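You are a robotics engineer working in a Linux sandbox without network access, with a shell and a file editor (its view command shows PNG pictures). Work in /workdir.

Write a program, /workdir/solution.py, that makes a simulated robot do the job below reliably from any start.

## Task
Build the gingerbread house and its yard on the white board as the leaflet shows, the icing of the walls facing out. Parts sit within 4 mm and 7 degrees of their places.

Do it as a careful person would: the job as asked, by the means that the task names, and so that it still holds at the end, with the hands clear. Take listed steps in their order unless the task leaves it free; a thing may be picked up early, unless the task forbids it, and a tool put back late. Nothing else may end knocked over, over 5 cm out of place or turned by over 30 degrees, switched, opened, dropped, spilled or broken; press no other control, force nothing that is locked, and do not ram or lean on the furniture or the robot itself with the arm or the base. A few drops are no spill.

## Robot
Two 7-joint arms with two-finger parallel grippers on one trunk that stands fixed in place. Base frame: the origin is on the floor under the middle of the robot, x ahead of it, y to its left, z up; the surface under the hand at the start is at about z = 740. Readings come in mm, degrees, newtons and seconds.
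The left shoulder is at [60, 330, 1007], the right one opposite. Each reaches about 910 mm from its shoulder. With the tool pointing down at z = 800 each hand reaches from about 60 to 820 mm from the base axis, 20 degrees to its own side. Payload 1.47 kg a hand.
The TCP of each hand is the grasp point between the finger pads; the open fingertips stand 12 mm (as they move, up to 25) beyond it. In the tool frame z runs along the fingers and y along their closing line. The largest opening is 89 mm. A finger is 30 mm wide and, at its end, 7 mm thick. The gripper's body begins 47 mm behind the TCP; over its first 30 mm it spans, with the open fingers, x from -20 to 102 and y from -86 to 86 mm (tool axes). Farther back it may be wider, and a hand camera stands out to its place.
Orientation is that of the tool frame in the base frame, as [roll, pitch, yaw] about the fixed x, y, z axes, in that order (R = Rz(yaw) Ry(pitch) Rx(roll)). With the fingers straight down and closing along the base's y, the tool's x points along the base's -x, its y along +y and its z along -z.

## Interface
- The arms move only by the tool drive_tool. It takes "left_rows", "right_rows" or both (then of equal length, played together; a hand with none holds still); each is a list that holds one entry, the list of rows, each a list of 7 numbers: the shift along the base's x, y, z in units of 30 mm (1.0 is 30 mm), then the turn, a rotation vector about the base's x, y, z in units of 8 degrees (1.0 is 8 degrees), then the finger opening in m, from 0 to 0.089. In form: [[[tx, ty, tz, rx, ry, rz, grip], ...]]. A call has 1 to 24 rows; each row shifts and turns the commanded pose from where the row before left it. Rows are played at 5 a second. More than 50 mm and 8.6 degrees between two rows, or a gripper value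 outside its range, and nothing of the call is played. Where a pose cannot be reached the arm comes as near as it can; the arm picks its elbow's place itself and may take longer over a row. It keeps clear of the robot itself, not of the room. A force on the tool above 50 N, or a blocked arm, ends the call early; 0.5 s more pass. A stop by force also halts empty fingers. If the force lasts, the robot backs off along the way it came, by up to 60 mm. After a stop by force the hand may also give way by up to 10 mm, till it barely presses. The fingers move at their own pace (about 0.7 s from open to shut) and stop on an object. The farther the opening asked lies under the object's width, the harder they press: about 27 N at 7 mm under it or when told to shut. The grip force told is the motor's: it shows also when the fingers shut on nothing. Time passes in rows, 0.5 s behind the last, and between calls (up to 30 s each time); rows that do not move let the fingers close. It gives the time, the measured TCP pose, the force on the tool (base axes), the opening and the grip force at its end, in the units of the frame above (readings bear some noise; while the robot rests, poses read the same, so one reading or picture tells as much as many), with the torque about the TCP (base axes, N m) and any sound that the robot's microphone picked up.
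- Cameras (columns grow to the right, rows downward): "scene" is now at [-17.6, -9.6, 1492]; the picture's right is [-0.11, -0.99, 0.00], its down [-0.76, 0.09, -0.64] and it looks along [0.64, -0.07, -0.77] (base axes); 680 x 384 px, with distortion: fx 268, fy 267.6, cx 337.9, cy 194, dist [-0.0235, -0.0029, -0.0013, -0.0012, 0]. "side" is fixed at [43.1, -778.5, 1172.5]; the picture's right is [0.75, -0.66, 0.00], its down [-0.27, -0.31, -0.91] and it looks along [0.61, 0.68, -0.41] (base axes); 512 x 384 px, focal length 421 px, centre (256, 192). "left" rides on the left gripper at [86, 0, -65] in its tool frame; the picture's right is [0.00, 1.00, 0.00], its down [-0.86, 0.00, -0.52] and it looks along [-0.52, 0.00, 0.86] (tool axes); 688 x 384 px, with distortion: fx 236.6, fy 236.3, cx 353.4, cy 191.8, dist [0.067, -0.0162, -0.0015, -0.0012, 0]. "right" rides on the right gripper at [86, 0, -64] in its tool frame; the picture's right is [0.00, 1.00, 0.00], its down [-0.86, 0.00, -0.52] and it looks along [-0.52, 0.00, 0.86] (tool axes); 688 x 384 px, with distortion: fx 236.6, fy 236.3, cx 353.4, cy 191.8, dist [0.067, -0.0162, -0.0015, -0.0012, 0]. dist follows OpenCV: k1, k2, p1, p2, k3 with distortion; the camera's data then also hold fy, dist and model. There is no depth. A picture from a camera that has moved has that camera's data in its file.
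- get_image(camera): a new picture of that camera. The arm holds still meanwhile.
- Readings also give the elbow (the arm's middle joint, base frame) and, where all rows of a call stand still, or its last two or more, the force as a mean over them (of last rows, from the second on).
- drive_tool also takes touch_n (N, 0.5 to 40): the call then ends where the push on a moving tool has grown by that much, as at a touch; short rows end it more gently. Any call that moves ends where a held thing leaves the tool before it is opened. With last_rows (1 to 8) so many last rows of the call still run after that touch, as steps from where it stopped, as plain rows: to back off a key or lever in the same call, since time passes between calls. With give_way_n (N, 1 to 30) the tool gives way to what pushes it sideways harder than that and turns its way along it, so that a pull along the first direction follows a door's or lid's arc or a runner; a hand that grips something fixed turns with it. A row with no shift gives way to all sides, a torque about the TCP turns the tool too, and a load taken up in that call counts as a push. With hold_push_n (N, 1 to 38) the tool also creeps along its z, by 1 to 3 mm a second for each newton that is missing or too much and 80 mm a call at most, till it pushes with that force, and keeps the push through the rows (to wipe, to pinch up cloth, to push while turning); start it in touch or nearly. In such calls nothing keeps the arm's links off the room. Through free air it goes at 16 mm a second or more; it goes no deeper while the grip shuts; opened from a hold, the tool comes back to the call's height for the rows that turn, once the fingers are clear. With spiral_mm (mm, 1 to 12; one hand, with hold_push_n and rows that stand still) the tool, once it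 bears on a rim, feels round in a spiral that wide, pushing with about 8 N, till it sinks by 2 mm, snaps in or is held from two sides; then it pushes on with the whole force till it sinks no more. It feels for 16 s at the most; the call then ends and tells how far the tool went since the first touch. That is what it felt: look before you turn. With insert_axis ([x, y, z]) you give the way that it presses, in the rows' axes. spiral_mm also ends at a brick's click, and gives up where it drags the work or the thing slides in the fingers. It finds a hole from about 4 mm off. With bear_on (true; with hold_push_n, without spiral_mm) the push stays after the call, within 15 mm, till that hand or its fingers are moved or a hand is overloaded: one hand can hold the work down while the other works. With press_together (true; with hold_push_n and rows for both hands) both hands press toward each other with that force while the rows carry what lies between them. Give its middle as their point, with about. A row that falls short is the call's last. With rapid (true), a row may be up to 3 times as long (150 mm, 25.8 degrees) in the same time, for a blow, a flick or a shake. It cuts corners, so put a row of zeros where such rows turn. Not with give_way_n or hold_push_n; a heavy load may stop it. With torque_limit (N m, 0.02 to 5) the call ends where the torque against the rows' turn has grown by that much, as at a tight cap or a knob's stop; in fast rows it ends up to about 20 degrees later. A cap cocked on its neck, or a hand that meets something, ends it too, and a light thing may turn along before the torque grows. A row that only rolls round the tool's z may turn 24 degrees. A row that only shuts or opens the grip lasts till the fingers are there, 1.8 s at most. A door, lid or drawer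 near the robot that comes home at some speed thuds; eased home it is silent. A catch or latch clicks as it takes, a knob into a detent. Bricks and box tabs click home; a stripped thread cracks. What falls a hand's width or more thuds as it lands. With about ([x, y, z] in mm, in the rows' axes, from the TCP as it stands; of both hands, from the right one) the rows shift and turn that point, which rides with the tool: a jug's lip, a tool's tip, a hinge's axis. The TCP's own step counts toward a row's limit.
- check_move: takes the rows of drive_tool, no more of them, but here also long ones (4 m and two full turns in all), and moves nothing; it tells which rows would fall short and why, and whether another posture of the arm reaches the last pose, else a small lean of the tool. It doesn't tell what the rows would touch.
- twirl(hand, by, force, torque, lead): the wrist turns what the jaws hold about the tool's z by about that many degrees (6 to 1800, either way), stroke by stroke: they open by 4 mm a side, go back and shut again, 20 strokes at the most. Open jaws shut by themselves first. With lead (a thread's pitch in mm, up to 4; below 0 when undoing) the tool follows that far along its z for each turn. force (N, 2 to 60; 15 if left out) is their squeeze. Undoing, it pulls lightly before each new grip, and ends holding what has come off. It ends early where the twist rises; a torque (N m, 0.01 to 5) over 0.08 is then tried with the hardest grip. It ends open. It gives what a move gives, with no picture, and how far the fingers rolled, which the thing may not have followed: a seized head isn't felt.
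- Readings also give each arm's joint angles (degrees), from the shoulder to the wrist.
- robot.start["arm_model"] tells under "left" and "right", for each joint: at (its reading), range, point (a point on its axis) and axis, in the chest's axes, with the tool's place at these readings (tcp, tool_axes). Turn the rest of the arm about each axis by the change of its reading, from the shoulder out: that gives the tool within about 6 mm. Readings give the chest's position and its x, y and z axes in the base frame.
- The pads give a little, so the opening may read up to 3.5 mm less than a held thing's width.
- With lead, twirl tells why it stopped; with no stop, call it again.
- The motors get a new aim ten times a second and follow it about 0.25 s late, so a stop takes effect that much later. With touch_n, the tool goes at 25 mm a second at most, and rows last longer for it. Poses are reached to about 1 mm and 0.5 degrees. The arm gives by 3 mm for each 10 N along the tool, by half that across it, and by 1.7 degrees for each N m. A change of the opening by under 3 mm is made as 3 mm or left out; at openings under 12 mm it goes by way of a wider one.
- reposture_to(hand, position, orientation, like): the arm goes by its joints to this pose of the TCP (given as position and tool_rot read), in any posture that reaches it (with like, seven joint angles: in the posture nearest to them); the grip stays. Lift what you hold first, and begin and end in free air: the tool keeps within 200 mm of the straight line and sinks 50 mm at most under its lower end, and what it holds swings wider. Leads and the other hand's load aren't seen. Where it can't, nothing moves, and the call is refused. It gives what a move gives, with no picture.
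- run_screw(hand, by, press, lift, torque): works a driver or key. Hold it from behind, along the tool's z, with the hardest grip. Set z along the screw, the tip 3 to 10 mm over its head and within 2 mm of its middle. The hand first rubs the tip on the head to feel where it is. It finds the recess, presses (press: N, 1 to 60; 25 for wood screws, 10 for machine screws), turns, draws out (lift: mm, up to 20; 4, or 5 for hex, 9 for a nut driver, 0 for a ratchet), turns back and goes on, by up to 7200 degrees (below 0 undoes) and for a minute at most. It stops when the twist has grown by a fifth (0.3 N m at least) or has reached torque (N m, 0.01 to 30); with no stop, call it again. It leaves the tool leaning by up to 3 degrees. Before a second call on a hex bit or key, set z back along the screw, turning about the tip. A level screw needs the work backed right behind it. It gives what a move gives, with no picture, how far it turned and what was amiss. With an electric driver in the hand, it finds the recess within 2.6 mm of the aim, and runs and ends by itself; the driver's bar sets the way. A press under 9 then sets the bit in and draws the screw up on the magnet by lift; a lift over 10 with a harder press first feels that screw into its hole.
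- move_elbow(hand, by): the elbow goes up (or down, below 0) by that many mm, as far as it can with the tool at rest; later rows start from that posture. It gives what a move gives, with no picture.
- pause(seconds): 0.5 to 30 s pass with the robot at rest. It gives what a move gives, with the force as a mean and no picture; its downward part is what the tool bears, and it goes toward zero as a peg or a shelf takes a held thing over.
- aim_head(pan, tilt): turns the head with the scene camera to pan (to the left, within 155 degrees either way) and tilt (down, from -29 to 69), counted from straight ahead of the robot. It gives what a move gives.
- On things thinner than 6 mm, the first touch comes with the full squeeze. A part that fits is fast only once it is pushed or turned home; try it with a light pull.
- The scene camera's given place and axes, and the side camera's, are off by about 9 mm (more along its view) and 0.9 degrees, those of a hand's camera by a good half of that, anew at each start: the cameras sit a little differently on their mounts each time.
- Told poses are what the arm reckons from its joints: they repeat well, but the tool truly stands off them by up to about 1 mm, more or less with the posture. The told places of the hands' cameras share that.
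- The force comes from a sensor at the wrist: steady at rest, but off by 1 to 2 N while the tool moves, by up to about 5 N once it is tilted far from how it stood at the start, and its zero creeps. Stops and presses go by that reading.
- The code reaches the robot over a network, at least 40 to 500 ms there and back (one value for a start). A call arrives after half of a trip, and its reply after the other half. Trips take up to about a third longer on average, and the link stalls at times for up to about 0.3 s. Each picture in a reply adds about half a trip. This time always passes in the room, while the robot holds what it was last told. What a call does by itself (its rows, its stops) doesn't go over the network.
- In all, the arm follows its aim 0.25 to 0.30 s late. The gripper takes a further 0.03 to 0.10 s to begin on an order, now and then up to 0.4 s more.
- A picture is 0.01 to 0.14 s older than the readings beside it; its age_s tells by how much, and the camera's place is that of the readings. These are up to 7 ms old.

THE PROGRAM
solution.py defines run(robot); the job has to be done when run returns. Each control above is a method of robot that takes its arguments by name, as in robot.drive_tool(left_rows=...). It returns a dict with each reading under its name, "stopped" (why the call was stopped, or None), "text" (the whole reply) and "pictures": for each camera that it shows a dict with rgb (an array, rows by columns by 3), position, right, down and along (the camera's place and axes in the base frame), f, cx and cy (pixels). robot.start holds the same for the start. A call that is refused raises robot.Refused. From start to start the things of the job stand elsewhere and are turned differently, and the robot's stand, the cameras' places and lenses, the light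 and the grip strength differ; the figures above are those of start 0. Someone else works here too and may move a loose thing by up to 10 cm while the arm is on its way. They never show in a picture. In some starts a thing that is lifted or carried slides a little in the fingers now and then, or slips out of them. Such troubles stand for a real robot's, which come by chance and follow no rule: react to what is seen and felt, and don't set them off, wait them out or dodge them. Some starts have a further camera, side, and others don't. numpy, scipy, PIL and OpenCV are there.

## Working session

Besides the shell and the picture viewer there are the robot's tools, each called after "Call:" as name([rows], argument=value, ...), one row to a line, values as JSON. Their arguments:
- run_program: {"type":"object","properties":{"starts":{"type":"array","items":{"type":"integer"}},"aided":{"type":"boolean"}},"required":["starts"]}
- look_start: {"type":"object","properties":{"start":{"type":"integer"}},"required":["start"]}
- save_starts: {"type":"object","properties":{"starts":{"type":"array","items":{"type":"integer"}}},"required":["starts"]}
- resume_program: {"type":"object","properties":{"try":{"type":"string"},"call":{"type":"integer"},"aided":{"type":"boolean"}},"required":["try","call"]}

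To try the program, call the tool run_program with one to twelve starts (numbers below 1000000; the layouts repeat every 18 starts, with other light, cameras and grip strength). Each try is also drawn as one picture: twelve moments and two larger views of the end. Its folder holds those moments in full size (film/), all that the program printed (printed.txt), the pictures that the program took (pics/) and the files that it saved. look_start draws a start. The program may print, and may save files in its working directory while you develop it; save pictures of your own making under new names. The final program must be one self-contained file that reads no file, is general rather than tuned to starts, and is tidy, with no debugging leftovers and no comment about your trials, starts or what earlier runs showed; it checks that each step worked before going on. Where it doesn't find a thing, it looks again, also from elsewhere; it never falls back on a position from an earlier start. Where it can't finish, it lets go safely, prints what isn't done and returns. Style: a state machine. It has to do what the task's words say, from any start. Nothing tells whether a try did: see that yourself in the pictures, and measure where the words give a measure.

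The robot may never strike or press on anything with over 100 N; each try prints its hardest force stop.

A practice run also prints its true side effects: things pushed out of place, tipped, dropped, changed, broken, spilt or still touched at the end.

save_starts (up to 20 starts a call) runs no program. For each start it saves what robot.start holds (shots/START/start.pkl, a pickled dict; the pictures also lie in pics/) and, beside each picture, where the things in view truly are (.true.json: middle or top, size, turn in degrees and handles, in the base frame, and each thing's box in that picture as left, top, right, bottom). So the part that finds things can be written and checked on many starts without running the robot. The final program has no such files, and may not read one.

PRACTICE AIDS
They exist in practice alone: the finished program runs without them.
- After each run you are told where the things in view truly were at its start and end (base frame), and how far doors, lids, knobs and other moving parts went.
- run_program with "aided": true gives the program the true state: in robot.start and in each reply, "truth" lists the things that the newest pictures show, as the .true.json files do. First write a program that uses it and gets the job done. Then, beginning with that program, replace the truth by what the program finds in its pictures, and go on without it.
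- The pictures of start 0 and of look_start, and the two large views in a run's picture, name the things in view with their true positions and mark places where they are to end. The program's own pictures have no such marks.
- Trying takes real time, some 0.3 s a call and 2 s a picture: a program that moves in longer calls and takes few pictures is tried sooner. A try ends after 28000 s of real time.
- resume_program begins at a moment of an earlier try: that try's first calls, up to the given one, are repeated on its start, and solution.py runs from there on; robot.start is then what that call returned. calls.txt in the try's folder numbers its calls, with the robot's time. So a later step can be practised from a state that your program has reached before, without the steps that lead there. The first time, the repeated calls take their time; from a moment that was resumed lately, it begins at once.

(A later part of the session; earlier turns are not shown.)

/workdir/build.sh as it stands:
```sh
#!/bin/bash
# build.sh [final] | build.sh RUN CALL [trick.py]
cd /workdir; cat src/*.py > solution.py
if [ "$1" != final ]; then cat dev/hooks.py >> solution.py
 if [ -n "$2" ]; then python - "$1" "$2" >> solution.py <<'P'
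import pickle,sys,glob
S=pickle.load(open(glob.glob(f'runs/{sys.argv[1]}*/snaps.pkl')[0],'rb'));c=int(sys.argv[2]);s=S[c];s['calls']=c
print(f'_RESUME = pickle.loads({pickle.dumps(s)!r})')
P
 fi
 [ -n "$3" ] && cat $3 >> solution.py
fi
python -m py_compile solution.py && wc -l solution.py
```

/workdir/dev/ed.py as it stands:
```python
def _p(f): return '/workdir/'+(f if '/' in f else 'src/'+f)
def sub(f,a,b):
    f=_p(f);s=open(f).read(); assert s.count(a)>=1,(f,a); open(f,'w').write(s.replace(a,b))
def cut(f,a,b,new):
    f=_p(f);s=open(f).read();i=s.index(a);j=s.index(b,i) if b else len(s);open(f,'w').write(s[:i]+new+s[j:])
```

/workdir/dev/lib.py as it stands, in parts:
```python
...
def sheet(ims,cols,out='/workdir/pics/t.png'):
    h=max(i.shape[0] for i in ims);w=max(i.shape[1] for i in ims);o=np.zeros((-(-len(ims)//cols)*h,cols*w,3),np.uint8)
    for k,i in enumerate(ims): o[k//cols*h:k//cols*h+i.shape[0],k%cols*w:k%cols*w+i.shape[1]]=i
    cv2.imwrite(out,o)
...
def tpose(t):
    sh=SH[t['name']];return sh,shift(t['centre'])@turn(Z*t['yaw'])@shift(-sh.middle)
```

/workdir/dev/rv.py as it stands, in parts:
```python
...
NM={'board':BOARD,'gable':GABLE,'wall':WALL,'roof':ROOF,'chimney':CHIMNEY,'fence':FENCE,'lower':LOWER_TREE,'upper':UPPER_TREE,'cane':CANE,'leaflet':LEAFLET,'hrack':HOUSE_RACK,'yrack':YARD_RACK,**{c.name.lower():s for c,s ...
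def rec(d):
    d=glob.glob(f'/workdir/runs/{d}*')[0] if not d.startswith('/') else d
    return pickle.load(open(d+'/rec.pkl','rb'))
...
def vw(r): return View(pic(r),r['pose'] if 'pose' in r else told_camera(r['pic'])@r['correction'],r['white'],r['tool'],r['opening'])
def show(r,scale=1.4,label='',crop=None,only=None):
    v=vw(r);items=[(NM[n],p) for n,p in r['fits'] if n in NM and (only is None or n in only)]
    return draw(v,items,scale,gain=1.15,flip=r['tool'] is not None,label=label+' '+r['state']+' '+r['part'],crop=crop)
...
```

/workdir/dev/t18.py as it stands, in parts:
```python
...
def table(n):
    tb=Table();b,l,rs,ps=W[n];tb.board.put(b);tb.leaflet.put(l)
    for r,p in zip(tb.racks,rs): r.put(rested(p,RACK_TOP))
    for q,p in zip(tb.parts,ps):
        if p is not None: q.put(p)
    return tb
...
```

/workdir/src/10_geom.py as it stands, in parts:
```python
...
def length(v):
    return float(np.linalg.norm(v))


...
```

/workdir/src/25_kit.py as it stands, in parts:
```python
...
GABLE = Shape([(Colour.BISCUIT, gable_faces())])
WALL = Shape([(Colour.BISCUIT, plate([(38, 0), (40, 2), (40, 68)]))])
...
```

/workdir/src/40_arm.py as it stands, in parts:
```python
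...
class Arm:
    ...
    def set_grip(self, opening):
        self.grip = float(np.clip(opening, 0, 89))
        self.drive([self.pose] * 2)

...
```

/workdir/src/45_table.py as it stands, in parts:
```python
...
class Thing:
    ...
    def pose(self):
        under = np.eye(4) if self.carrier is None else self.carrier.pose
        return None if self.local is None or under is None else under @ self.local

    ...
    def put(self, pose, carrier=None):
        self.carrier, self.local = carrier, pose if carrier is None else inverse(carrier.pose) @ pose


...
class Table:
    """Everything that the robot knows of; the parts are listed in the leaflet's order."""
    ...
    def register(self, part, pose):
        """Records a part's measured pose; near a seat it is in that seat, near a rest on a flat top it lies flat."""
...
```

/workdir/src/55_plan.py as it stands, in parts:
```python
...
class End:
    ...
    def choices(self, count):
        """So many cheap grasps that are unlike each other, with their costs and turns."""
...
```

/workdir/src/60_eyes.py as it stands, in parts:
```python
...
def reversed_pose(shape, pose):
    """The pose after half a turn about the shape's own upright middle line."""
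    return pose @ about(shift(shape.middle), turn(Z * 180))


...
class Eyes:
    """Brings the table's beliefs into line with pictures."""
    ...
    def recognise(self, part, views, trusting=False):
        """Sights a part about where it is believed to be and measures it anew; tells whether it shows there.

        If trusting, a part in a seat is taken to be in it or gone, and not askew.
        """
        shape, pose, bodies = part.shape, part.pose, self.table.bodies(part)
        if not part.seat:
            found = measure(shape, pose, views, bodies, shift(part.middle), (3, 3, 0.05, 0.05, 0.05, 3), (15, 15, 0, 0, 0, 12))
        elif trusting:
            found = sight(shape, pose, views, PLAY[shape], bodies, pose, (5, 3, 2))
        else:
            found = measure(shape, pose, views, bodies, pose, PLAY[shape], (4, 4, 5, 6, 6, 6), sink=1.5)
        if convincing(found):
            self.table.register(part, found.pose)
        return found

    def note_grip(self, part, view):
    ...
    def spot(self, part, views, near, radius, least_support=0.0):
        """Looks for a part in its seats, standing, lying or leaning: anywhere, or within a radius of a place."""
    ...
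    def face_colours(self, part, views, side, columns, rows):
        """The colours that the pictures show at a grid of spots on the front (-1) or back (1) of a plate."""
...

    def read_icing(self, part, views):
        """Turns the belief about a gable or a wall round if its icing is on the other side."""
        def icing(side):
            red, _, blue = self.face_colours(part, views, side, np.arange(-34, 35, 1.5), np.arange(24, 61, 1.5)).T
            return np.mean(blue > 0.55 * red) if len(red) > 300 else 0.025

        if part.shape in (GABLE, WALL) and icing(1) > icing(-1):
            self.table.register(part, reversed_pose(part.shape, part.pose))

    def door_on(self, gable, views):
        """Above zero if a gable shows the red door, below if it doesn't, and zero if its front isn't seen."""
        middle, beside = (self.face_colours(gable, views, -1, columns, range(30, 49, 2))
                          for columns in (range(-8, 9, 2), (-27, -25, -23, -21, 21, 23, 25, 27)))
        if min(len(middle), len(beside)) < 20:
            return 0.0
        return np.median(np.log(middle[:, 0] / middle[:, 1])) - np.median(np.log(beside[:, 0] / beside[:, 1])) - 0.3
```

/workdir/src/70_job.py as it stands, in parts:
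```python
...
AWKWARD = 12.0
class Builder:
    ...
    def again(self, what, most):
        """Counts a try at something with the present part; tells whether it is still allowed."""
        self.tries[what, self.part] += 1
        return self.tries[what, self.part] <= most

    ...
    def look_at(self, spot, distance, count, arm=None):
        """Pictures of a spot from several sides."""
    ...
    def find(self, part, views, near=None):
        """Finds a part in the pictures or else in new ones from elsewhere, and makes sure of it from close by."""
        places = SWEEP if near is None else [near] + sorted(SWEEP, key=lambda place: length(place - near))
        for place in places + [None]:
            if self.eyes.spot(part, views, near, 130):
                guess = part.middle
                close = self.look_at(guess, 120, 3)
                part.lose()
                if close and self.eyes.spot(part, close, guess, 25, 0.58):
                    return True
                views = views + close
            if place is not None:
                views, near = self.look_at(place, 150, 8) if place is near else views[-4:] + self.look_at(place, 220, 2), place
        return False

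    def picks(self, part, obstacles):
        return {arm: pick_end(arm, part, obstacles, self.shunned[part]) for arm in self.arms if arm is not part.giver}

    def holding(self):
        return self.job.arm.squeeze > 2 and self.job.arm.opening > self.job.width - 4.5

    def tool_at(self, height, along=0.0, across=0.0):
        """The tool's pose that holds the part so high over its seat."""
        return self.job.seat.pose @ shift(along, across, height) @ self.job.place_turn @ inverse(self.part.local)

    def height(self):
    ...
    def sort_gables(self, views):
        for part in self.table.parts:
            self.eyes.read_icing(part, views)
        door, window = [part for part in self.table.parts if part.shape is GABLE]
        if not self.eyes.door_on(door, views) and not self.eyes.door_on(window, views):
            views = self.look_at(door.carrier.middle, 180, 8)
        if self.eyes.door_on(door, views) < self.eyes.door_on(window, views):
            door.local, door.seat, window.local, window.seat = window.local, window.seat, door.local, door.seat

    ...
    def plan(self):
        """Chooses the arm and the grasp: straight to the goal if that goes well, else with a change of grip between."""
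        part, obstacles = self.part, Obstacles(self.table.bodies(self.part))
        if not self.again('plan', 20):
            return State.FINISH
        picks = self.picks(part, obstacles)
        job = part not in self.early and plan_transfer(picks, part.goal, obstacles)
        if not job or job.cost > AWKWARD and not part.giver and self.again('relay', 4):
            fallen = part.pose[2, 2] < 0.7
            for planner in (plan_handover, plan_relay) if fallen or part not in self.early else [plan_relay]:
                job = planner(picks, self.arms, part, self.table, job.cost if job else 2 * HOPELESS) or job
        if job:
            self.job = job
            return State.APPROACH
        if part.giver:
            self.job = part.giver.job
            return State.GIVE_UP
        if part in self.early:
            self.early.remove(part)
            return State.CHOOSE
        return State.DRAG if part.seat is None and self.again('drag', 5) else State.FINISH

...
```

View /workdir/runs/022_start92/film.png

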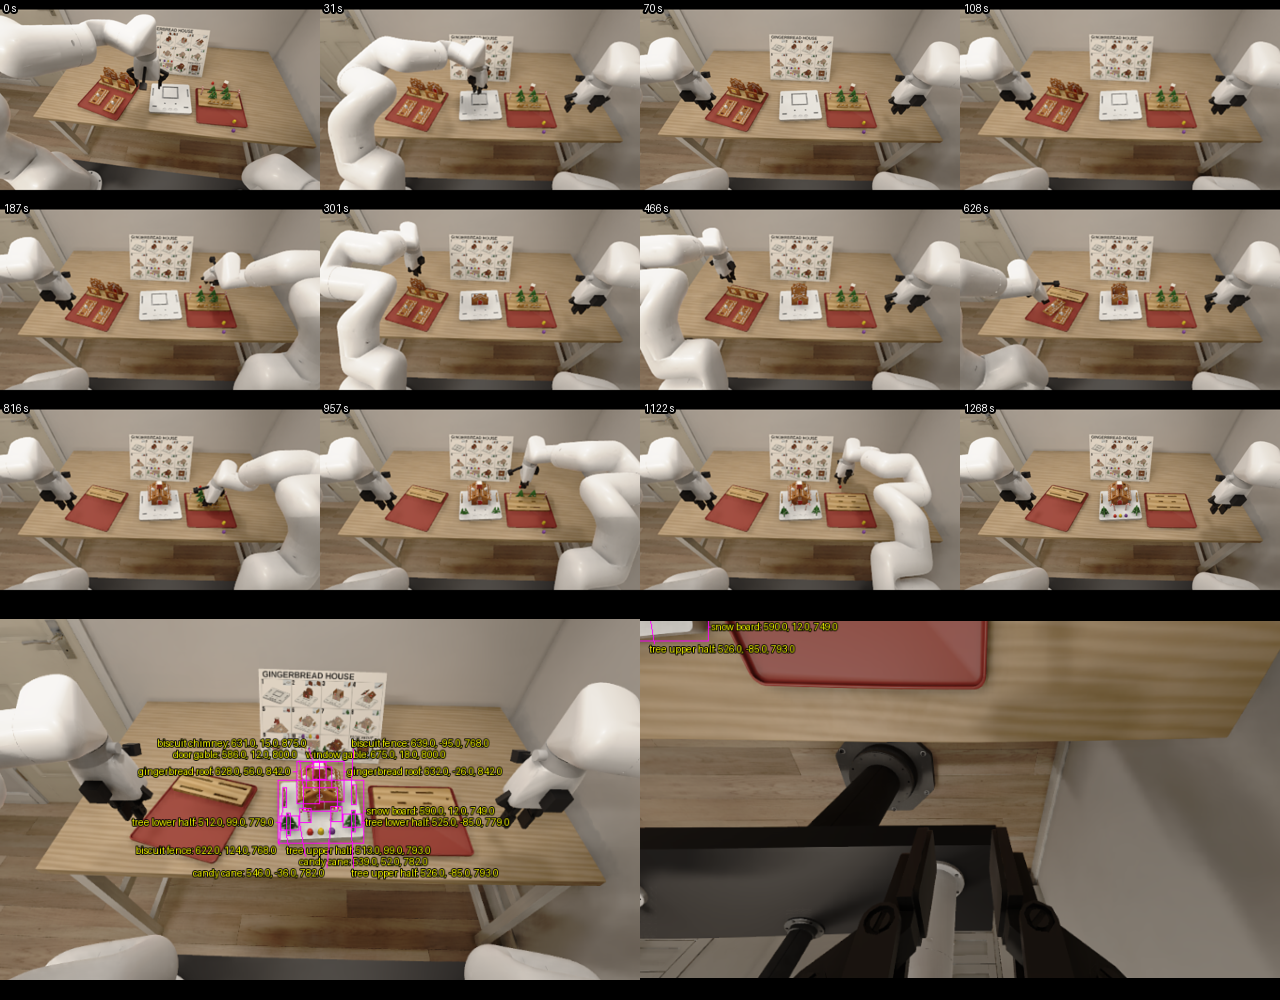

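```bash
cd /workdir && sed -n '/#109 PLAN/,/#182 PLAN/p' runs/022_start92/log.txt | cut -c1-170 | grep -v "search gable\|fit board" | head -70; echo; sed -n '/#341 PLAN/,$p' runs/022_start97/log.txt | cut -c1-190 | head -24
```

```text
294s #109 PLAN window gable
    left cost 1.6 w7.0 to window gable grasp [ 5.   0.  65.5] [-0.2  0.  -1. ] cam [-1.   0.   0.2] cpu 0.0
294s #109 APPROACH 
    fit rack v[45] s0.72 c0.00 n256 [-0.7  0.9  0.   0.   0.   0.3] 
    seen gable v[45] s0.74 c0.95 n143 [ 0.2 -0.   0.   0.1  0.1 -0.2] err[ 0.1 -0.1  0.6] tilt 0/0
      reg window gable a rack [705.9 417.  802.5] [-0.0, 0.0, 1.0]
302s #112 GRASP 
      grip 0.0 -> 5.6 27.2 N F [-0.1 -0.2 -0.2]
    learn gable v[46] s0.75 c0.81 n93 [ 0.2  0.  -0.6 -0.   0.1  0. ] err[ 0.4  0.2 -1.4] tilt 0/0
316s #120 CARRY 
    meas gable v[47] s0.76 c0.86 n92 err[ 0.1  0.3 -0.4] tilt 0/0 | -0.16 [  2.8  -0.   10.7  -0.  -10.8  -0. ] 
      STOP drive_tool stopped in row 6 (left hand): the held thing left the tool; the commanded pose is now the measured one
      move failed left [-331.6  -50.6  -58.8   22.    -3.9 -138.1] F [-0.2 -0.4 -0.6] J [ 13.  37. -18.  82.   4.  60.  50.] spare 49
319s #122 SEEK window gable
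    search rack v[48] s0.81 c0.91 n249 [592.8  11.6 756.1] 
    search rack v[48] s0.78 c0.41 n158 [665.2 363.  761.1] 
    fit rack v[48] s0.78 c0.00 n157 [-1.3  1.4  0.  -0.   0.   0.2] 
    search rack v[48] s0.73 c0.26 n318 [ 618.6 -286.4  754.9] 
    fit rack v[48] s0.74 c0.00 n320 [-1.5 -3.2  0.  -0.  -0.   0. ] 
    search rack v[49, 50, 51] s0.66 c0.27 n942 [665.8 363.7 761.1] 
    fit rack v[49, 50, 51] s0.64 c0.00 n942 [ 0.2  0.3  0.  -0.  -0.  -0. ] 
    sight gable v[48, 49, 50, 51] s0.26 c0.07 n524 [-1.2 -1.9 -0.5 -1.3  0.4 -1.3] err[123.7   0.8  -0.2] tilt 1/0
    sight gable v[48, 49, 50, 51] s0.63 c0.74 n647 [ 0.1  0.8 -0.1 -0.1 -0.3 -0.5] err[ 0.2 -0.5 -0.6] tilt 0/0
    sight gable v[48, 49, 50, 51] s0.26 c0.07 n524 [ 1.2  1.9 -0.4  1.3 -0.4 -1.3] err[-123.7   -0.8   -0.2] tilt 1/0
    sight gable v[48, 49, 50, 51] s0.63 c0.74 n647 [-0.  -0.8 -0.1  0.1  0.3 -0.5] err[-0.2  0.5 -0.6] tilt 0/0
      reg window gable a rack [706.7 417.1 802.3] [-0.0, 0.0, 1.0]
    sight gable v[52, 53, 54] s0.59 c0.96 n611 [ 0.2  3.1  0.1  1.3 -0.1  0.1] err[ 0.6  0.4 -0.4] tilt 1/0
    sight gable v[52, 53, 54] s0.59 c0.96 n611 [-0.2 -3.1  0.1 -1.3  0.1  0.1] err[-0.6 -0.4 -0.4] tilt 1/0
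      reg window gable a rack [706.3 417.  802. ] [0.01, 0.0, 1.0]
360s #137 INSPECT 
    search rack v[55, 56, 57] s0.71 c0.97 n2057 [590.4  11.5 758. ] 
    meas gable v[55, 56, 57] s0.61 c0.69 n525 err[ 0.4 -0.6 -0.4] tilt 0/0 | +0.00 [ 0.5  0.1 -0.1  0.3  0.1 -0.6] 
381s #143 PLAN window gable
    left cost 2.1 w7.0 to window gable grasp [-2.1  0.  95.5] [-0.2  0.  -1. ] cam [-1.   0.   0.2] cpu 0.0
381s #143 APPROACH 
    fit rack v[58] s0.61 c0.00 n274 [-0.3  1.1  0.   0.   0.   0.6] 
    seen gable v[58] s0.65 c0.98 n145 [ 0.1  0.   0.  -0.3  0.  -1.1] err[ 0.5  0.6 -0.9] tilt 0/0
      reg window gable a rack [706.6 417.6 802.1] [0.01, -0.0, 1.0]
387s #145 GRASP 
      grip 0.0 -> 5.6 27.4 N F [ 0.5  0.  -0.2]
    learn gable v[59] s0.74 c0.82 n116 [-1.8 -0.  -0.1  0.   0.6 -0.1] err[-0.1  0.  -0.9] tilt 0/0
401s #154 CARRY 
    meas gable v[60] s0.80 c0.82 n123 err[-0.  -0.   0.2] tilt 0/0 | -0.15 [ 0.8  0.   7.8 -0.   7.4 -0. ] 
406s #157 AIM 
    meas gable v[62] s0.78 c0.63 n123 err[ 0.   0.2 -1.2] tilt 1/1 | -0.06 [ 1.6  0.  12.5 -0.   3.9 -0. ] 
409s #159 INSERT 
      push 3.5 [ 1.3 -0.1  7.3  0.2 -0.1 -0.1] op 5.6 touch
      push 7 [ 1.  -0.6  7.4  0.1 -0.1 -0.1] op 5.6 touch
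421s #166 SHOW 
    meas gable v[63, 64] s0.60 c0.86 n341 err[-1.1 -0.2  0.2] tilt 2/2 | +0.11 [-4.5 -0.  -5.8 -0.   1.7 -0. ] TAKEN err[-2.2 -0.1 -0.2] tilt 2/2
    learn gable v[63] s0.72 c0.71 n126 [ 2.7 -0.  -1.6  0.1 -0.4 -0.1] err[ 0.1 -0.2 -1.8] tilt 1/2
436s #171 CARRY 
    meas gable v[65] s0.73 c0.75 n123 err[ 0.6 -0.2 -1.7] tilt 1/2 | -0.06 [ 2.1  0.   5.5 -0.   3.2 -0. ] 
441s #174 AIM 
    meas gable v[67] s0.67 c0.73 n126 err[-0.6  0.2 -2.6] tilt 0/0 | -0.07 [ 2.   0.   7.  -0.   3.4 -0. ] 
445s #176 INSERT 
      push 3.5 [-1.7 -0.1  7.6 -0.   0.3 -0.2] op 5.6 touch
      push 7 [-1.9  0.  -0.2 -0.   0.4 -0.1] op 5.6 touch
453s #179 RELEASE 
      grip 19.0 -> 18.8 0.1 N F [ 0.3  0.6 -0.5]
458s #181 CHECK 
    meas gable v[68] s0.55 c0.82 n149 err[-0.4  0.4 -0.1] tilt 0/0 | +0.00 [ 0.5  0.2  0.  -0.3  0.2  0.7] 
458s #182 PLAN left wall

832s #341 PLAN right fence
    right cost 2.7 w7 to right fence grasp [-13.6   0.   53.5] [ 0.2  0.  -1. ] cam [-1.   0.  -0.2] cpu 0.6
832s #341 APPROACH 
    fit rack v[111] s0.72 c0.00 n568 [ 0.1 -0.1  0.   0.  -0.  -0. ] 
    seen fence v[111] s0.79 c0.68 n138 [ 0.1  0.1 -0.  -0.2  0.  -0. ] err[-0.1  0.3  0.5] tilt 0/0
      reg right fence a rack [ 570.3 -374.9  769.5] [0.0, -0.0, 1.0]
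840s #343 GRASP 
      grip 0.0 -> 6.8 28.0 N F [0.2 0.  0.1]
    learn fence v[112] s0.78 c0.39 n108 [-0.4  0.2  0.4  0.   0.1  0. ] err[-0.4 -0.4 -0.1] tilt 0/1
852s #350 CARRY 
852s #350 SEEK right fence
    search rack v[113] s0.79 c0.78 n292 [575.2 -12.4 760.5] 
    fit board v[113] s0.85 c0.00 n136 [-0.1  1.9  0.   0.   0.  -0.3] err[0.3 0.1 0. ] tilt 0/0
    search rack v[113] s0.83 c0.15 n118 [696.2 434.  767. ] 
    fit rack v[113] s0.81 c0.00 n117 [ 0.1  8.6  0.   0.  -0.   0. ] 
    search rack v[113] s0.76 c0.21 n237 [ 612.  -334.3  759.2] 
    fit rack v[113] s0.77 c0.00 n237 [ 0.   0.2 -0.   0.   0.   0.2] 
      SOUND heard: thud, thud, thud
    search rack v[114, 115, 116] s0.73 c0.28 n2008 [ 614.8 -335.4  759.6] 
    fit rack v[114, 115, 116] s0.73 c0.00 n2007 [-0.1  0.2  0.1  0.   0.  -0. ] 
    sight fence v[113, 114, 115, 116] s0.33 c0.21 n547 [-0.6  0.1 -1.  -2.8  0.  -0.7] err[393.2 -38.1  -1.1] tilt 3/0
    sight fence v[113, 114, 115, 116] s0.33 c0.24 n583 [ 0.6 -0.2 -1.2 -2.6 -0.3  0.1] err[473.7 -44.4  -3.9] tilt 3/0
    sight fence v[113, 114, 115, 116] s0.32 c0.22 n545 [ 0.5 -0.  -1.   2.8  0.  -0.7] err[-393.3   38.    -1.6] tilt 3/0
    sight fence v[113, 114, 115, 116] s0.33 c0.24 n583 [-0.6  0.2 -1.3  2.6  0.3  0.1] err[-473.7   44.3   -3.9] tilt 3/0
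```

```bash
cd /workdir/dev && cat > t49.py <<'E'
from rv import *
R=rec('022_start97');Q=rec('022_start92')
ims=[show(R[i],.93,str(i)) for i in (112,113,114)]+[show(Q[i],.93,str(i),only=[]) for i in (52,53,54)]
sheet(ims,3)
print([R[i]['opening'] for i in range(109,116)])
for t in R[113]['truth']:
    if 'fence' in t['name']: print(t)
T=Table();E=Eyes(T)
for ids in ([48,49,50,51],[52,53,54],[58],[68]):
    views=[vw(Q[i]) for i in ids];r=Q[ids[-1]]
    t=[t for t in r['truth'] if t['name']=='window gable'][0];part=T.parts[1];part.put(tpose(t)[1])
    T.bodies=lambda *a:[(NM[n],p) for n,p in r['bodies'] if not(n=='gable' and length(p[:3,3]-part.pose[:3,3])<20)]
    for side in (-1,1):
        red,_,blue=E.face_colours(part,views,side,np.arange(-34, 35, 1.5), np.arange(24, 61, 1.5)).T
        print(ids,side,len(red),np.mean(blue>.55*red) if len(red) else 0)
E
python t49.py; grep -n "c a SHOW" -m1 /dev/null; sed -n '/#305 PLAN/,/#341 PLAN/p' ../runs/022_start97/log.txt | cut -c1-170 | grep -v "fit \|search"; grep -h "grip 0.0" ../runs/022_*/log.txt | awk '{print $4}' | sort | uniq -c | tr '\n' ';'
```

```text
[6.8, 19.2, 19.2, 6.8, 0.0, 19.9, 19.9]
{'name': 'biscuit fence', 'centre': [615.0, 98.0, 768.0], 'size': [60.0, 7.0, 41.0], 'yaw': -179.0, 'tilt': 0, 'foot_top_z': [747.0, 788.0]}
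{'name': 'biscuit fence', 'centre': [373.0, -400.0, 966.0], 'size': [60.0, 7.0, 41.0], 'yaw': 0.0, 'tilt': 10, 'foot_top_z': [940.0, 991.0]}
[48, 49, 50, 51] -1 1150 0.20521739130434782
[48, 49, 50, 51] 1 0 0
[52, 53, 54] -1 0 0
[52, 53, 54] 1 0 0
[58] -1 0 0
[58] 1 0 0
[68] -1 0 0
[68] 1 0 0
760s #305 PLAN left fence
    right cost 2.8 w7 to left fence grasp [-13.6   0.   53.5] [ 0.2  0.  -1. ] cam [1.  0.  0.2] cpu 1.6
760s #305 APPROACH 
    seen fence v[100] s0.72 c0.79 n158 [ 0.1  0.1  0.  -0.3  0.   0.1] err[-0.1  0.6  0.6] tilt 0/0
      reg left fence a rack [ 570.6 -294.9  769.6] [-0.0, -0.01, 1.0]
768s #307 GRASP 
      grip 0.0 -> 6.8 27.9 N F [ 0.2  0.3 -0.1]
    learn fence v[101] s0.79 c0.66 n150 [-0.2 -0.2 -0.2 -0.  -0.  -0. ] err[-0.1 -0.5 -0.6] tilt 0/0
785s #318 CARRY 
    meas fence v[102] s0.85 c0.64 n157 err[ 0.1 -0.4 -0.2] tilt 0/0 | -0.16 [ 1.1 -0.   2.9 -0.   2.3  0. ] 
792s #321 AIM 
    meas fence v[104] s0.76 c0.62 n156 err[ 2.5 -0.1  2.5] tilt 0/5 | -0.02 [-2.4 -0.  -5.1  0.  -1.4 -0. ] 
795s #323 SHOW 
    meas fence v[105, 106] s0.83 c0.69 n306 err[-0.1 -0.4  0.6] tilt 4/5 | -0.02 [-0.6 -0.  -2.8 -0.   4.4 -0. ] 
    learn fence v[105] s0.84 c0.64 n157 [-0.5  0.  -0.5 -0.   0.5 -0. ] err[-0.4 -0.4  0.1] tilt 5/5
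810s #328 CARRY 
    meas fence v[107] s0.83 c0.64 n157 err[-0.5 -0.4  0.1] tilt 5/5 | -0.00 [-0.1 -0.  -0.  -0.   0.4  0. ] 
814s #331 AIM 
    meas fence v[109] s0.79 c0.64 n157 err[-0.2  0.6 -0.1] tilt 1/1 | -0.13 [ 0.7  0.   1.  -0.   2.4  0. ] 
818s #333 INSERT 
      push 3.5 [ 0.9 -0.1  0.9 -0.1  0.1  0.1] op 6.8 touch
828s #338 RELEASE 
      grip 19.0 -> 19.2 0.1 N F [ 0.1 -0.6  0.5]
832s #340 CHECK 
    meas fence v[110] s0.85 c0.95 n149 err[ 0.1 -0.1 -0.6] tilt 0/0 | +0.00 [ 0.3 -0.1 -0.  -0.1  0.  -0.1] 
832s #341 PLAN right fence
      1 5.1;      1 5.3;      5 5.5;      6 5.6;     10 5.9;     12 6.0;      1 6.1;      2 6.3;     10 6.4;      8 6.5;      3 6.8;      6 7.9;      2 8.0;      2 8.1;
```

View /workdir/pics/t.png

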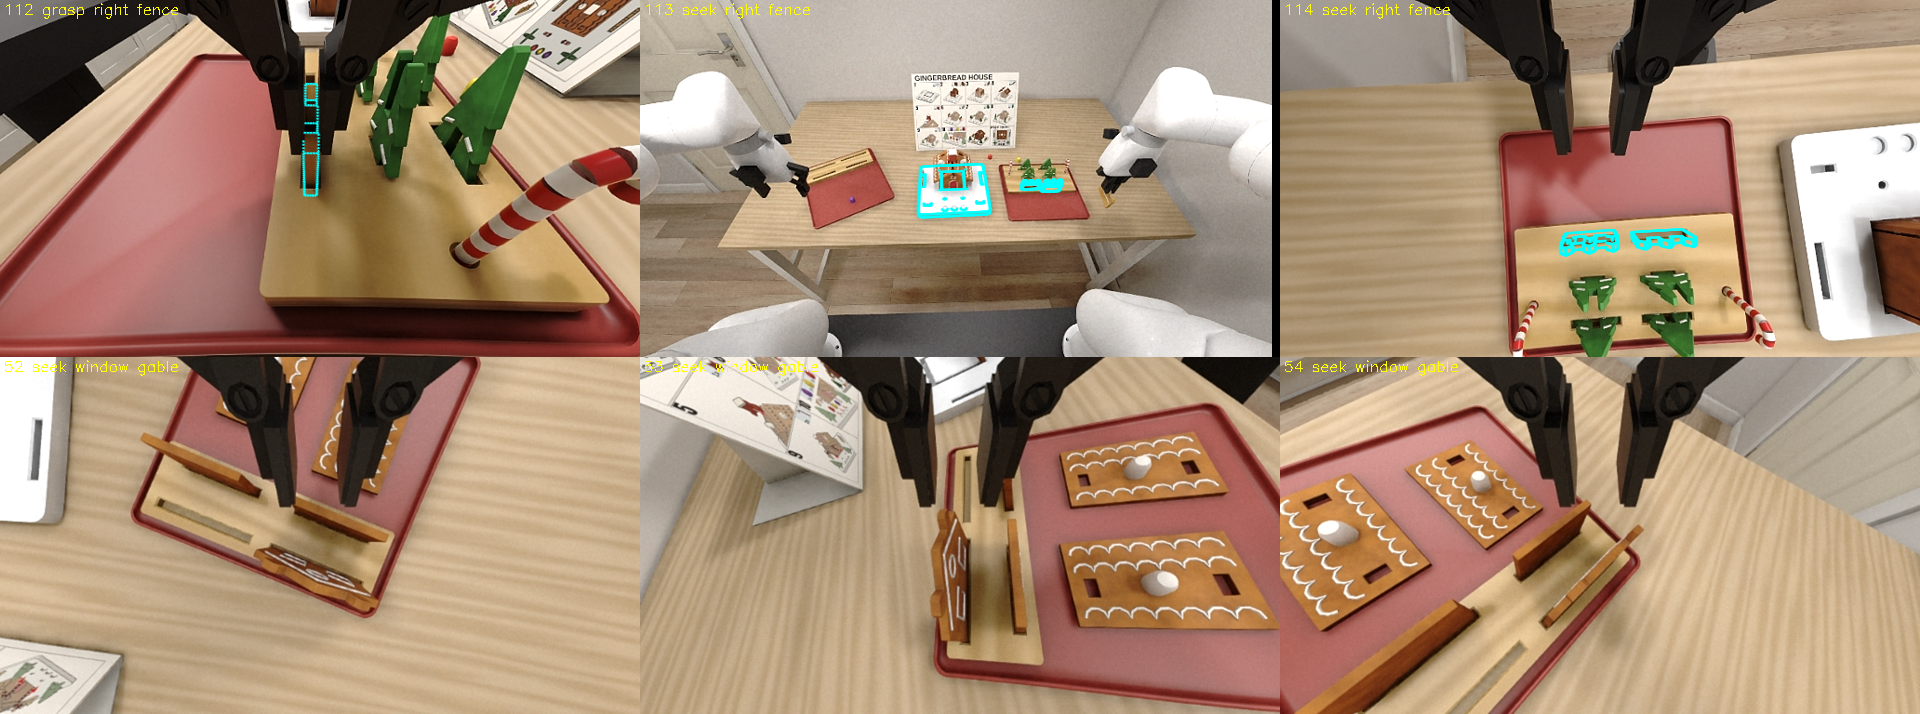

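```bash
cd /workdir && cat > solution.py <<'E'
def run(robot):
    keys=('time','right_opening','right_gripper_force','right_ft_force','stopped')
    print({k:robot.start.get(k) for k in keys})
    for _ in range(3):
        r=robot.pause(seconds=0.5);print({k:r.get(k) for k in keys})
E
sed -n '/#502 PLAN/,/#577 PLAN/p' runs/022_start95/log.txt | cut -c1-170 | grep -v "fit \|search\|sight"; sed -n '/#400 PLAN/,+14p' runs/022_start98/log.txt | cut -c1-170 | grep -v "search\|sight"
```

```text
1018s #502 PLAN yellow gumdrop
    right cost 7.3 w17.6 to yellow gumdrop grasp [ 0.   0.  30.5] [ 0.  0. -1.] cam [-1.  0.  0.] cpu 1.9
1018s #502 APPROACH 
    meas yellow v[160] s0.74 c0.94 n72  | -0.08 [-0.2 -0.3  0.   0.  -0.   3.3] 
      reg yellow gumdrop None [ 422.2 -279.   754. ] [-0.0, 0.0, 1.0]
1024s #504 GRASP 
      grip 15.0 -> 16.3 6.2 N F [0.2 0.3 1.8]
    learn yellow v[161] s0.68 c0.75 n60 [-0.7 -0.1  0.8 -0.  -0.1  0. ] 
1034s #511 CARRY 
    meas yellow v[162] s0.70 c0.84 n60  | +0.03 [-0.9  0.   0.9 -0.  -1.6 -0. ] 
      STOP drive_tool stopped in row 13 (right hand): the held thing left the tool; the commanded pose is now the measured one
      SOUND heard: thud
      move failed right [ 0.7 -0.8 -0.9 -0.1  0.  -0.3] F [0.1 0.2 1.9] J [ 18.  13.  18. 123.  -6.  45. -15.] spare 231
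1038s #513 SEEK yellow gumdrop
      reg yellow gumdrop None [ 493.1 -145.5  767. ] [0.0, -0.0, 1.0]
      reg yellow gumdrop None [ 493.5 -145.4  767. ] [0.0, 0.0, 1.0]
1081s #528 INSPECT 
    meas chimney v[170, 171, 172] s0.63 c0.93 n663 err[0.4 0.1 0.4] tilt 1/0 | +0.01 [-0.  -0.6 -1.4 -3.4 -0.2  0.3] 
    meas fence v[170, 171, 172] s0.68 c0.37 n496 err[ 0.7 -0.6 -0.3] tilt 0/0 | +0.02 [-0.1  0.1  0.3  0.5  0.4  0.3] 
    meas fence v[170, 171, 172] s0.69 c0.41 n400 err[ 0.6 -1.1 -0.4] tilt 1/0 | +0.00 [-0.4  0.5  0.1  2.1  0.8  0.2] 
    meas upper v[170, 171, 172] s0.64 c0.71 n378 err[ 0.6 -0.2  0.2] tilt 1/0 | +0.00 [-0.7  0.5 -0.1 -0.6 -0.1  0.2] 
    meas upper v[170, 171, 172] s0.62 c0.78 n341 err[-0.1  1.   0.2] tilt 1/0 | +0.01 [ 0.4  0.  -1.4 -1.2 -0.4  2.4] 
    meas cane v[170, 171, 172] s0.65 c0.54 n500 err[ 1.7 -0.5 -0.2] tilt 5/4 | -0.01 [-0.1 -0.2  1.2 -0.2  0.7 -1.9] 
    meas cane v[170, 171, 172] s0.62 c0.54 n452 err[-0.  -0.2 -0.4] tilt 5/4 | +0.01 [-1.1 -0.1  0.7 -1.   2.7 -2.2] 
    meas red v[170, 171, 172] s0.72 c0.41 n168  | +0.01 [-0.   0.3 -0.3  1.7  0.5  2.1] 
1099s #534 PLAN yellow gumdrop
    right cost 7.3 w17.6 to yellow gumdrop grasp [ 0.   0.  30.5] [ 0.  0. -1.] cam [-1.  0.  0.] cpu 158.1
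1099s #534 DRAG 
    drag ('left', array([ 494.1, -147.3,  800.3,   90. ,    0. ,   -0. ,    0. ]), array([ -0., -30.,   0.]))
      STOP drive_tool stopped in row 16 (left hand): the force on the tool changed by as much as was asked; the commanded pose now l
      move failed left [ 0.7 -0.9 -6.7  0.2 -0.  -0.3] F [-0.2  1.5  3.8] J [ 31.  48.  24.  79. -21.  58. -30.] spare 79
      STOP drive_tool stopped in row 7 (left hand): the force on the tool changed by as much as was asked; the commanded pose now li
      move failed left [-11.1   0.2   0.2  -0.1  -0.1   0. ] F [0.4 0.4 1.1] J [ 33.  51.  24.  73. -21.  60. -30.] spare 55
1150s #540 SEEK yellow gumdrop
      reg yellow gumdrop None [ 494.9 -158.7  767. ] [0.0, 0.0, 1.0]
      reg yellow gumdrop None [ 494.8 -158.8  767. ] [-0.0, -0.0, 1.0]
1190s #555 PLAN yellow gumdrop
    right cost 7.9 w17.6 to yellow gumdrop grasp [-10.5   0.   30.5] [ 0.  0. -1.] cam [-1.  0.  0.] cpu 2.3
1190s #555 APPROACH 
    meas yellow v[180] s0.80 c0.88 n73  | -0.00 [ -0.3  -0.4  -0.    0.    0.  -14.1] 
      reg yellow gumdrop None [ 495.2 -158.6  767. ] [0.0, -0.0, 1.0]
1200s #557 GRASP 
      grip 15.0 -> 16.8 5.0 N F [0.2 0.1 1.7]
    learn yellow v[181] s0.70 c0.34 n60 [ 0.   0.1  0.4 -0.  -0.4  0. ] 
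1210s #564 CARRY 
    meas yellow v[182] s0.75 c0.35 n60  | +0.06 [-1.4  0.   1.9 -0.  -5.8 -0. ] 
1217s #568 AIM 
    meas yellow v[184] s0.71 c0.68 n60  | +0.00 [ 0.9 -0.  -0.6 -0.  -3.2 -0. ] 
1220s #570 INSERT 
      push 3.5 [-0.5  0.2 -0.9 -0.1  0.1 -0. ] op 16.8 touch
1226s #574 RELEASE 
      grip 29.6 -> 29.2 0.1 N F [ 0.1 -0.3  1.6]
1230s #576 CHECK 
    meas yellow v[185] s0.74 c0.94 n61  | +0.00 [-0.9  0.1 -0.1 -0.  -0.  -0. ] 
1230s #577 PLAN purple gumdrop
776s #400 PLAN right candy cane
    right cost 4.2 w7.8 to right candy cane grasp [12.2  0.  70.9] [-0.2  0.  -1. ] cam [ 1.   0.  -0.2] cpu 0.5
776s #400 APPROACH 
    fit rack v[131] s0.70 c0.00 n479 [ 0.3 -0.8  0.  -0.   0.   0.2] 
    seen cane v[131] s0.66 c0.19 n138 [-0.1  0.   0.1 -0.2  0.2 -0.1] err[-0.   0.1 -1.1] tilt 2/2
782s #402 SEEK right candy cane
    fit board v[132] s0.86 c0.00 n133 [ 0.3  0.2  0.   0.  -0.  -0. ] err[ 1.  -0.9  0. ] tilt 0/0
    fit rack v[132] s0.89 c0.00 n134 [ 0.3 -0.5 -0.   0.   0.  -0. ] 
    fit rack v[132] s0.89 c0.00 n142 [ 1.2  1.9  0.   0.  -0.   0.2] 
    fit rack v[133, 134, 135] s0.76 c0.00 n790 [-0.2 -0.   0.   0.   0.  -0. ] 
```

Call:
resume_program(try="022_start97", call=350)

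```text
start 97: the program ran to its end; ended at 856 s after 3 calls; force stops 0; side effects: house fence is still touched; picture: runs/023_start97/film.png
truly, at the start (base frame, mm): snow board middle [577.0, -12.0, 749.0], turned -89.0 degrees; window gable middle [692.0, 497.0, 802.0], turned -63.0 degrees; door gable middle [749.0, 387.0, 802.0], turned -63.0 degrees; gingerbread wall middle [649.0, 475.0, 783.0], turned -63.0 degrees; gingerbread roof middle [538.0, 417.0, 758.0], turned -63.0 degrees; tree lower half middle [615.0, -295.0, 781.0], turned -90.0 degrees; tree upper half middle [660.0, -295.0, 783.0], turned -90.0 degrees; biscuit fence middle [570.0, -295.0, 769.0], turned -90.0 degrees; candy cane middle [646.0, -227.0, 782.0], turned 0.0 degrees; gingerbread wall middle [707.0, 365.0, 783.0], turned -63.0 degrees; gingerbread roof middle [595.0, 307.0, 758.0], turned -63.0 degrees; tree lower half middle [615.0, -375.0, 781.0], turned -90.0 degrees; tree upper half middle [660.0, -375.0, 783.0], turned -90.0 degrees; biscuit fence middle [570.0, -375.0, 769.0], turned -90.0 degrees; candy cane middle [646.0, -443.0, 782.0], turned 0.0 degrees; biscuit chimney middle [489.0, -399.0, 767.0], turned -146.0 degrees
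truly, at the end (base frame, mm): snow board middle [577.0, -12.0, 749.0], turned -89.0 degrees; window gable middle [663.0, -10.0, 800.0], turned 91.0 degrees; door gable middle [573.0, -12.0, 800.0], turned -89.0 degrees; gingerbread wall middle [616.0, 35.0, 781.0], turned -178.0 degrees; gingerbread roof middle [617.0, 30.0, 842.0], turned 91.0 degrees; tree lower half middle [615.0, -295.0, 781.0], turned -90.0 degrees; tree upper half middle [660.0, -295.0, 783.0], turned -90.0 degrees; biscuit fence middle [615.0, 98.0, 768.0], turned -179.0 degrees; candy cane middle [646.0, -227.0, 782.0], turned 0.0 degrees; gingerbread wall middle [619.0, -58.0, 781.0], turned -179.0 degrees; gingerbread roof middle [619.0, -52.0, 842.0], turned -89.0 degrees; tree lower half middle [615.0, -375.0, 781.0], turned -90.0 degrees; tree upper half middle [660.0, -375.0, 783.0], turned -90.0 degrees; biscuit fence middle [570.0, -374.0, 790.0], turned -90.0 degrees; candy cane middle [646.0, -443.0, 782.0], turned 0.0 degrees; biscuit chimney middle [617.0, -11.0, 875.0], turned -89.0 degrees
{'time': 852.0, 'right_opening': 6.8, 'right_gripper_force': 0.2, 'right_ft_force': [0.2, -0.1, -0.3], 'stopped': None}
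{'time': 853.4, 'right_opening': 6.8, 'right_gripper_force': 27.7, 'right_ft_force': [0.3, 0.1, -0.2], 'stopped': None}
{'time': 854.8, 'right_opening': 6.8, 'right_gripper_force': 28.0, 'right_ft_force': [0.2, 0.2, 0.1], 'stopped': None}
{'time': 856.2, 'right_opening': 6.8, 'right_gripper_force': 28.4, 'right_ft_force': [0.2, 0.0, -0.1], 'stopped': None}
```

```bash
cd /workdir/dev && grep -n "def holding" -A3 ../src/70_job.py && python - <<'E'
from ed import *
sub('70_job.py','''    def holding(self):
        return self.job.arm.squeeze > 2 and self.job.arm.opening > self.job.width - 4.5
''','''    def holding(self):
        """Whether the jaws press on the part; a reading that says otherwise is taken once more."""
        arm = self.job.arm
        if arm.squeeze <= 2 or arm.opening <= self.job.width - 4.5:
            arm.set_grip(arm.grip)
        return arm.squeeze > 2 and arm.opening > self.job.width - 4.5
''')
sub('70_job.py','''                if close and self.eyes.spot(part, close, guess, 25, 0.58):
                    return True
''','''                if close and self.eyes.spot(part, close, guess, 25, 0.58):
                    self.make_out_icing(part, views + close)
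                    return True
''')
sub('70_job.py','''    def picks(self, part, obstacles):''','''    def make_out_icing(self, part, views):
        """Tells the sides of a gable or a wall apart, with more pictures if these show neither of them well."""
        for distance in (180, 260):
            if part.shape in (GABLE, WALL) and not self.eyes.read_icing(part, views):
                views = self.look_at(part.middle + (40, 0, 0), distance, 8)
                self.eyes.read_icing(part, views)

    def picks(self, part, obstacles):''')
sub('70_job.py','''            self.eyes.read_icing(part, views)
        door, window''','''            self.make_out_icing(part, views)
        door, window''')
sub('60_eyes.py','''        self.table.register(part, found.pose)
        self.read_icing(part, views)
        return True''','''        self.table.register(part, found.pose)
        return True''')
E
cat > t50.py <<'E'
# icing statistics of all recorded survey/seek views
from rv import *
T=Table();E=Eyes(T)
for d in sorted(glob.glob('/workdir/runs/02[02]_*')):
    R=rec(d);ids=[i for i,r in enumerate(R) if r['state']=='survey' and r['tool'] is not None][:6];r=R[ids[-1]];views=[vw(R[i]) for i in ids];out=[]
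    for k,(n,p) in enumerate(r['bodies']):
        if n in('gable','wall'):
            part=T.parts[0];part.put(p);T.bodies=lambda *a:[(NM[m],q) for m,q in r['bodies'] if q is not p]
            for side in (-1,1):
                red,_,blue=E.face_colours(part,views,side,np.arange(-34, 35, 1.5), np.arange(24, 61, 1.5)).T
                out.append(f"{n[0]}{side:+d}:{len(red)}/{np.mean(blue>.55*red) if len(red) else 0:.3f}")
    print(d[-8:],*out)
E
python t50.py
```

```text
102:    def holding(self):
103-        return self.job.arm.squeeze > 2 and self.job.arm.opening > self.job.width - 4.5
104-
105-    def tool_at(self, height, along=0.0, across=0.0):
_start73 g-1:2952/0.106 g+1:0/0.000 g-1:3376/0.317 g+1:0/0.000 w-1:2151/0.237 w+1:0/0.000 w-1:1871/0.222 w+1:0/0.000
_start74 g-1:2349/0.099 g+1:0/0.000 g-1:3043/0.327 g+1:0/0.000 w-1:2300/0.228 w+1:0/0.000 w-1:2300/0.176 w+1:0/0.000
_start79 g-1:2819/0.086 g+1:0/0.000 g-1:2306/0.259 g+1:0/0.000 w-1:2521/0.188 w+1:0/0.000 w-1:2755/0.180 w+1:0/0.000
_start87 g-1:3046/0.093 g+1:0/0.000 g-1:2341/0.280 g+1:0/0.000 w-1:2170/0.203 w+1:0/0.000 w-1:2300/0.177 w+1:0/0.000
_start91 g-1:3369/0.101 g+1:0/0.000 g-1:3139/0.250 g+1:0/0.000 w-1:1306/0.212 w+1:0/0.000 w-1:1619/0.167 w+1:0/0.000
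_start92 g-1:2287/0.092 g+1:0/0.000 g-1:2306/0.264 g+1:0/0.000 w-1:2351/0.185 w+1:0/0.000 w-1:2888/0.184 w+1:0/0.000
_start95 g-1:2472/0.083 g+1:0/0.000 g-1:2193/0.311 g+1:0/0.000 w-1:3400/0.237 w+1:0/0.000 w-1:3155/0.224 w+1:0/0.000
_start96 g-1:2875/0.097 g+1:0/0.000 g-1:3450/0.279 g+1:0/0.000 w-1:2300/0.223 w+1:0/0.000 w-1:1336/0.151 w+1:0/0.000
_start97 g-1:3155/0.116 g+1:0/0.000 g-1:2909/0.269 g+1:0/0.000 w-1:2677/0.214 w+1:0/0.000 w-1:2846/0.178 w+1:0/0.000
_start98 g-1:3116/0.109 g+1:0/0.000 g-1:3179/0.282 g+1:0/0.000 w-1:2328/0.219 w+1:0/0.000 w-1:3263/0.208 w+1:0/0.000
```

```bash
cd /workdir/dev && python - <<'E'
from ed import *
cut('70_job.py','    def make_out_icing','    def picks(','''    def make_out_icing(self, part, views):
        """Tells the sides of a gable or a wall apart, with more pictures if these show neither of them well."""
        if part.shape in (GABLE, WALL) and not self.eyes.read_icing(part, views):
            self.eyes.read_icing(part, self.look_at(part.middle, 180, 8))

''')
cut('60_eyes.py','    def read_icing','    def door_on','''    def read_icing(self, part, views):
        """Turns the belief about a plate round if its icing is on the other side; tells whether either side shows."""
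        def icing(side):
            red, _, blue = self.face_colours(part, views, side, np.arange(-34, 35, 1.5), np.arange(24, 61, 1.5)).T
            return np.mean(blue > 0.55 * red) if len(red) > 500 else 0.035

        front, back = icing(-1), icing(1)
        if back > front:
            self.table.register(part, reversed_pose(part.shape, part.pose))
        return back != front

''')
sub('70_job.py','''        if not job or job.cost > AWKWARD and not part.giver and self.again('relay', 4):
''','''        awkward = job and job.cost > AWKWARD and not part.giver and self.again('relay', 4)
        if awkward or not job and any(pick.choices(1) for pick in picks.values()):
''')
E
cd .. && ./build.sh && cat > dev/ver.py <<'E'
"""ver.py RUNPREFIX: judges the end state from the last truth seen in the run's pictures is not possible unaided; uses result text instead."""
E
rm dev/ver.py; ls runs/022_start95; cat runs/022_start95/printed.txt | head
```

```text
2328 solution.py
calls.txt
film
film.png
log.txt
pics
printed.txt
rec.pkl
snaps.pkl
solution.py
The house and its yard are built.
```

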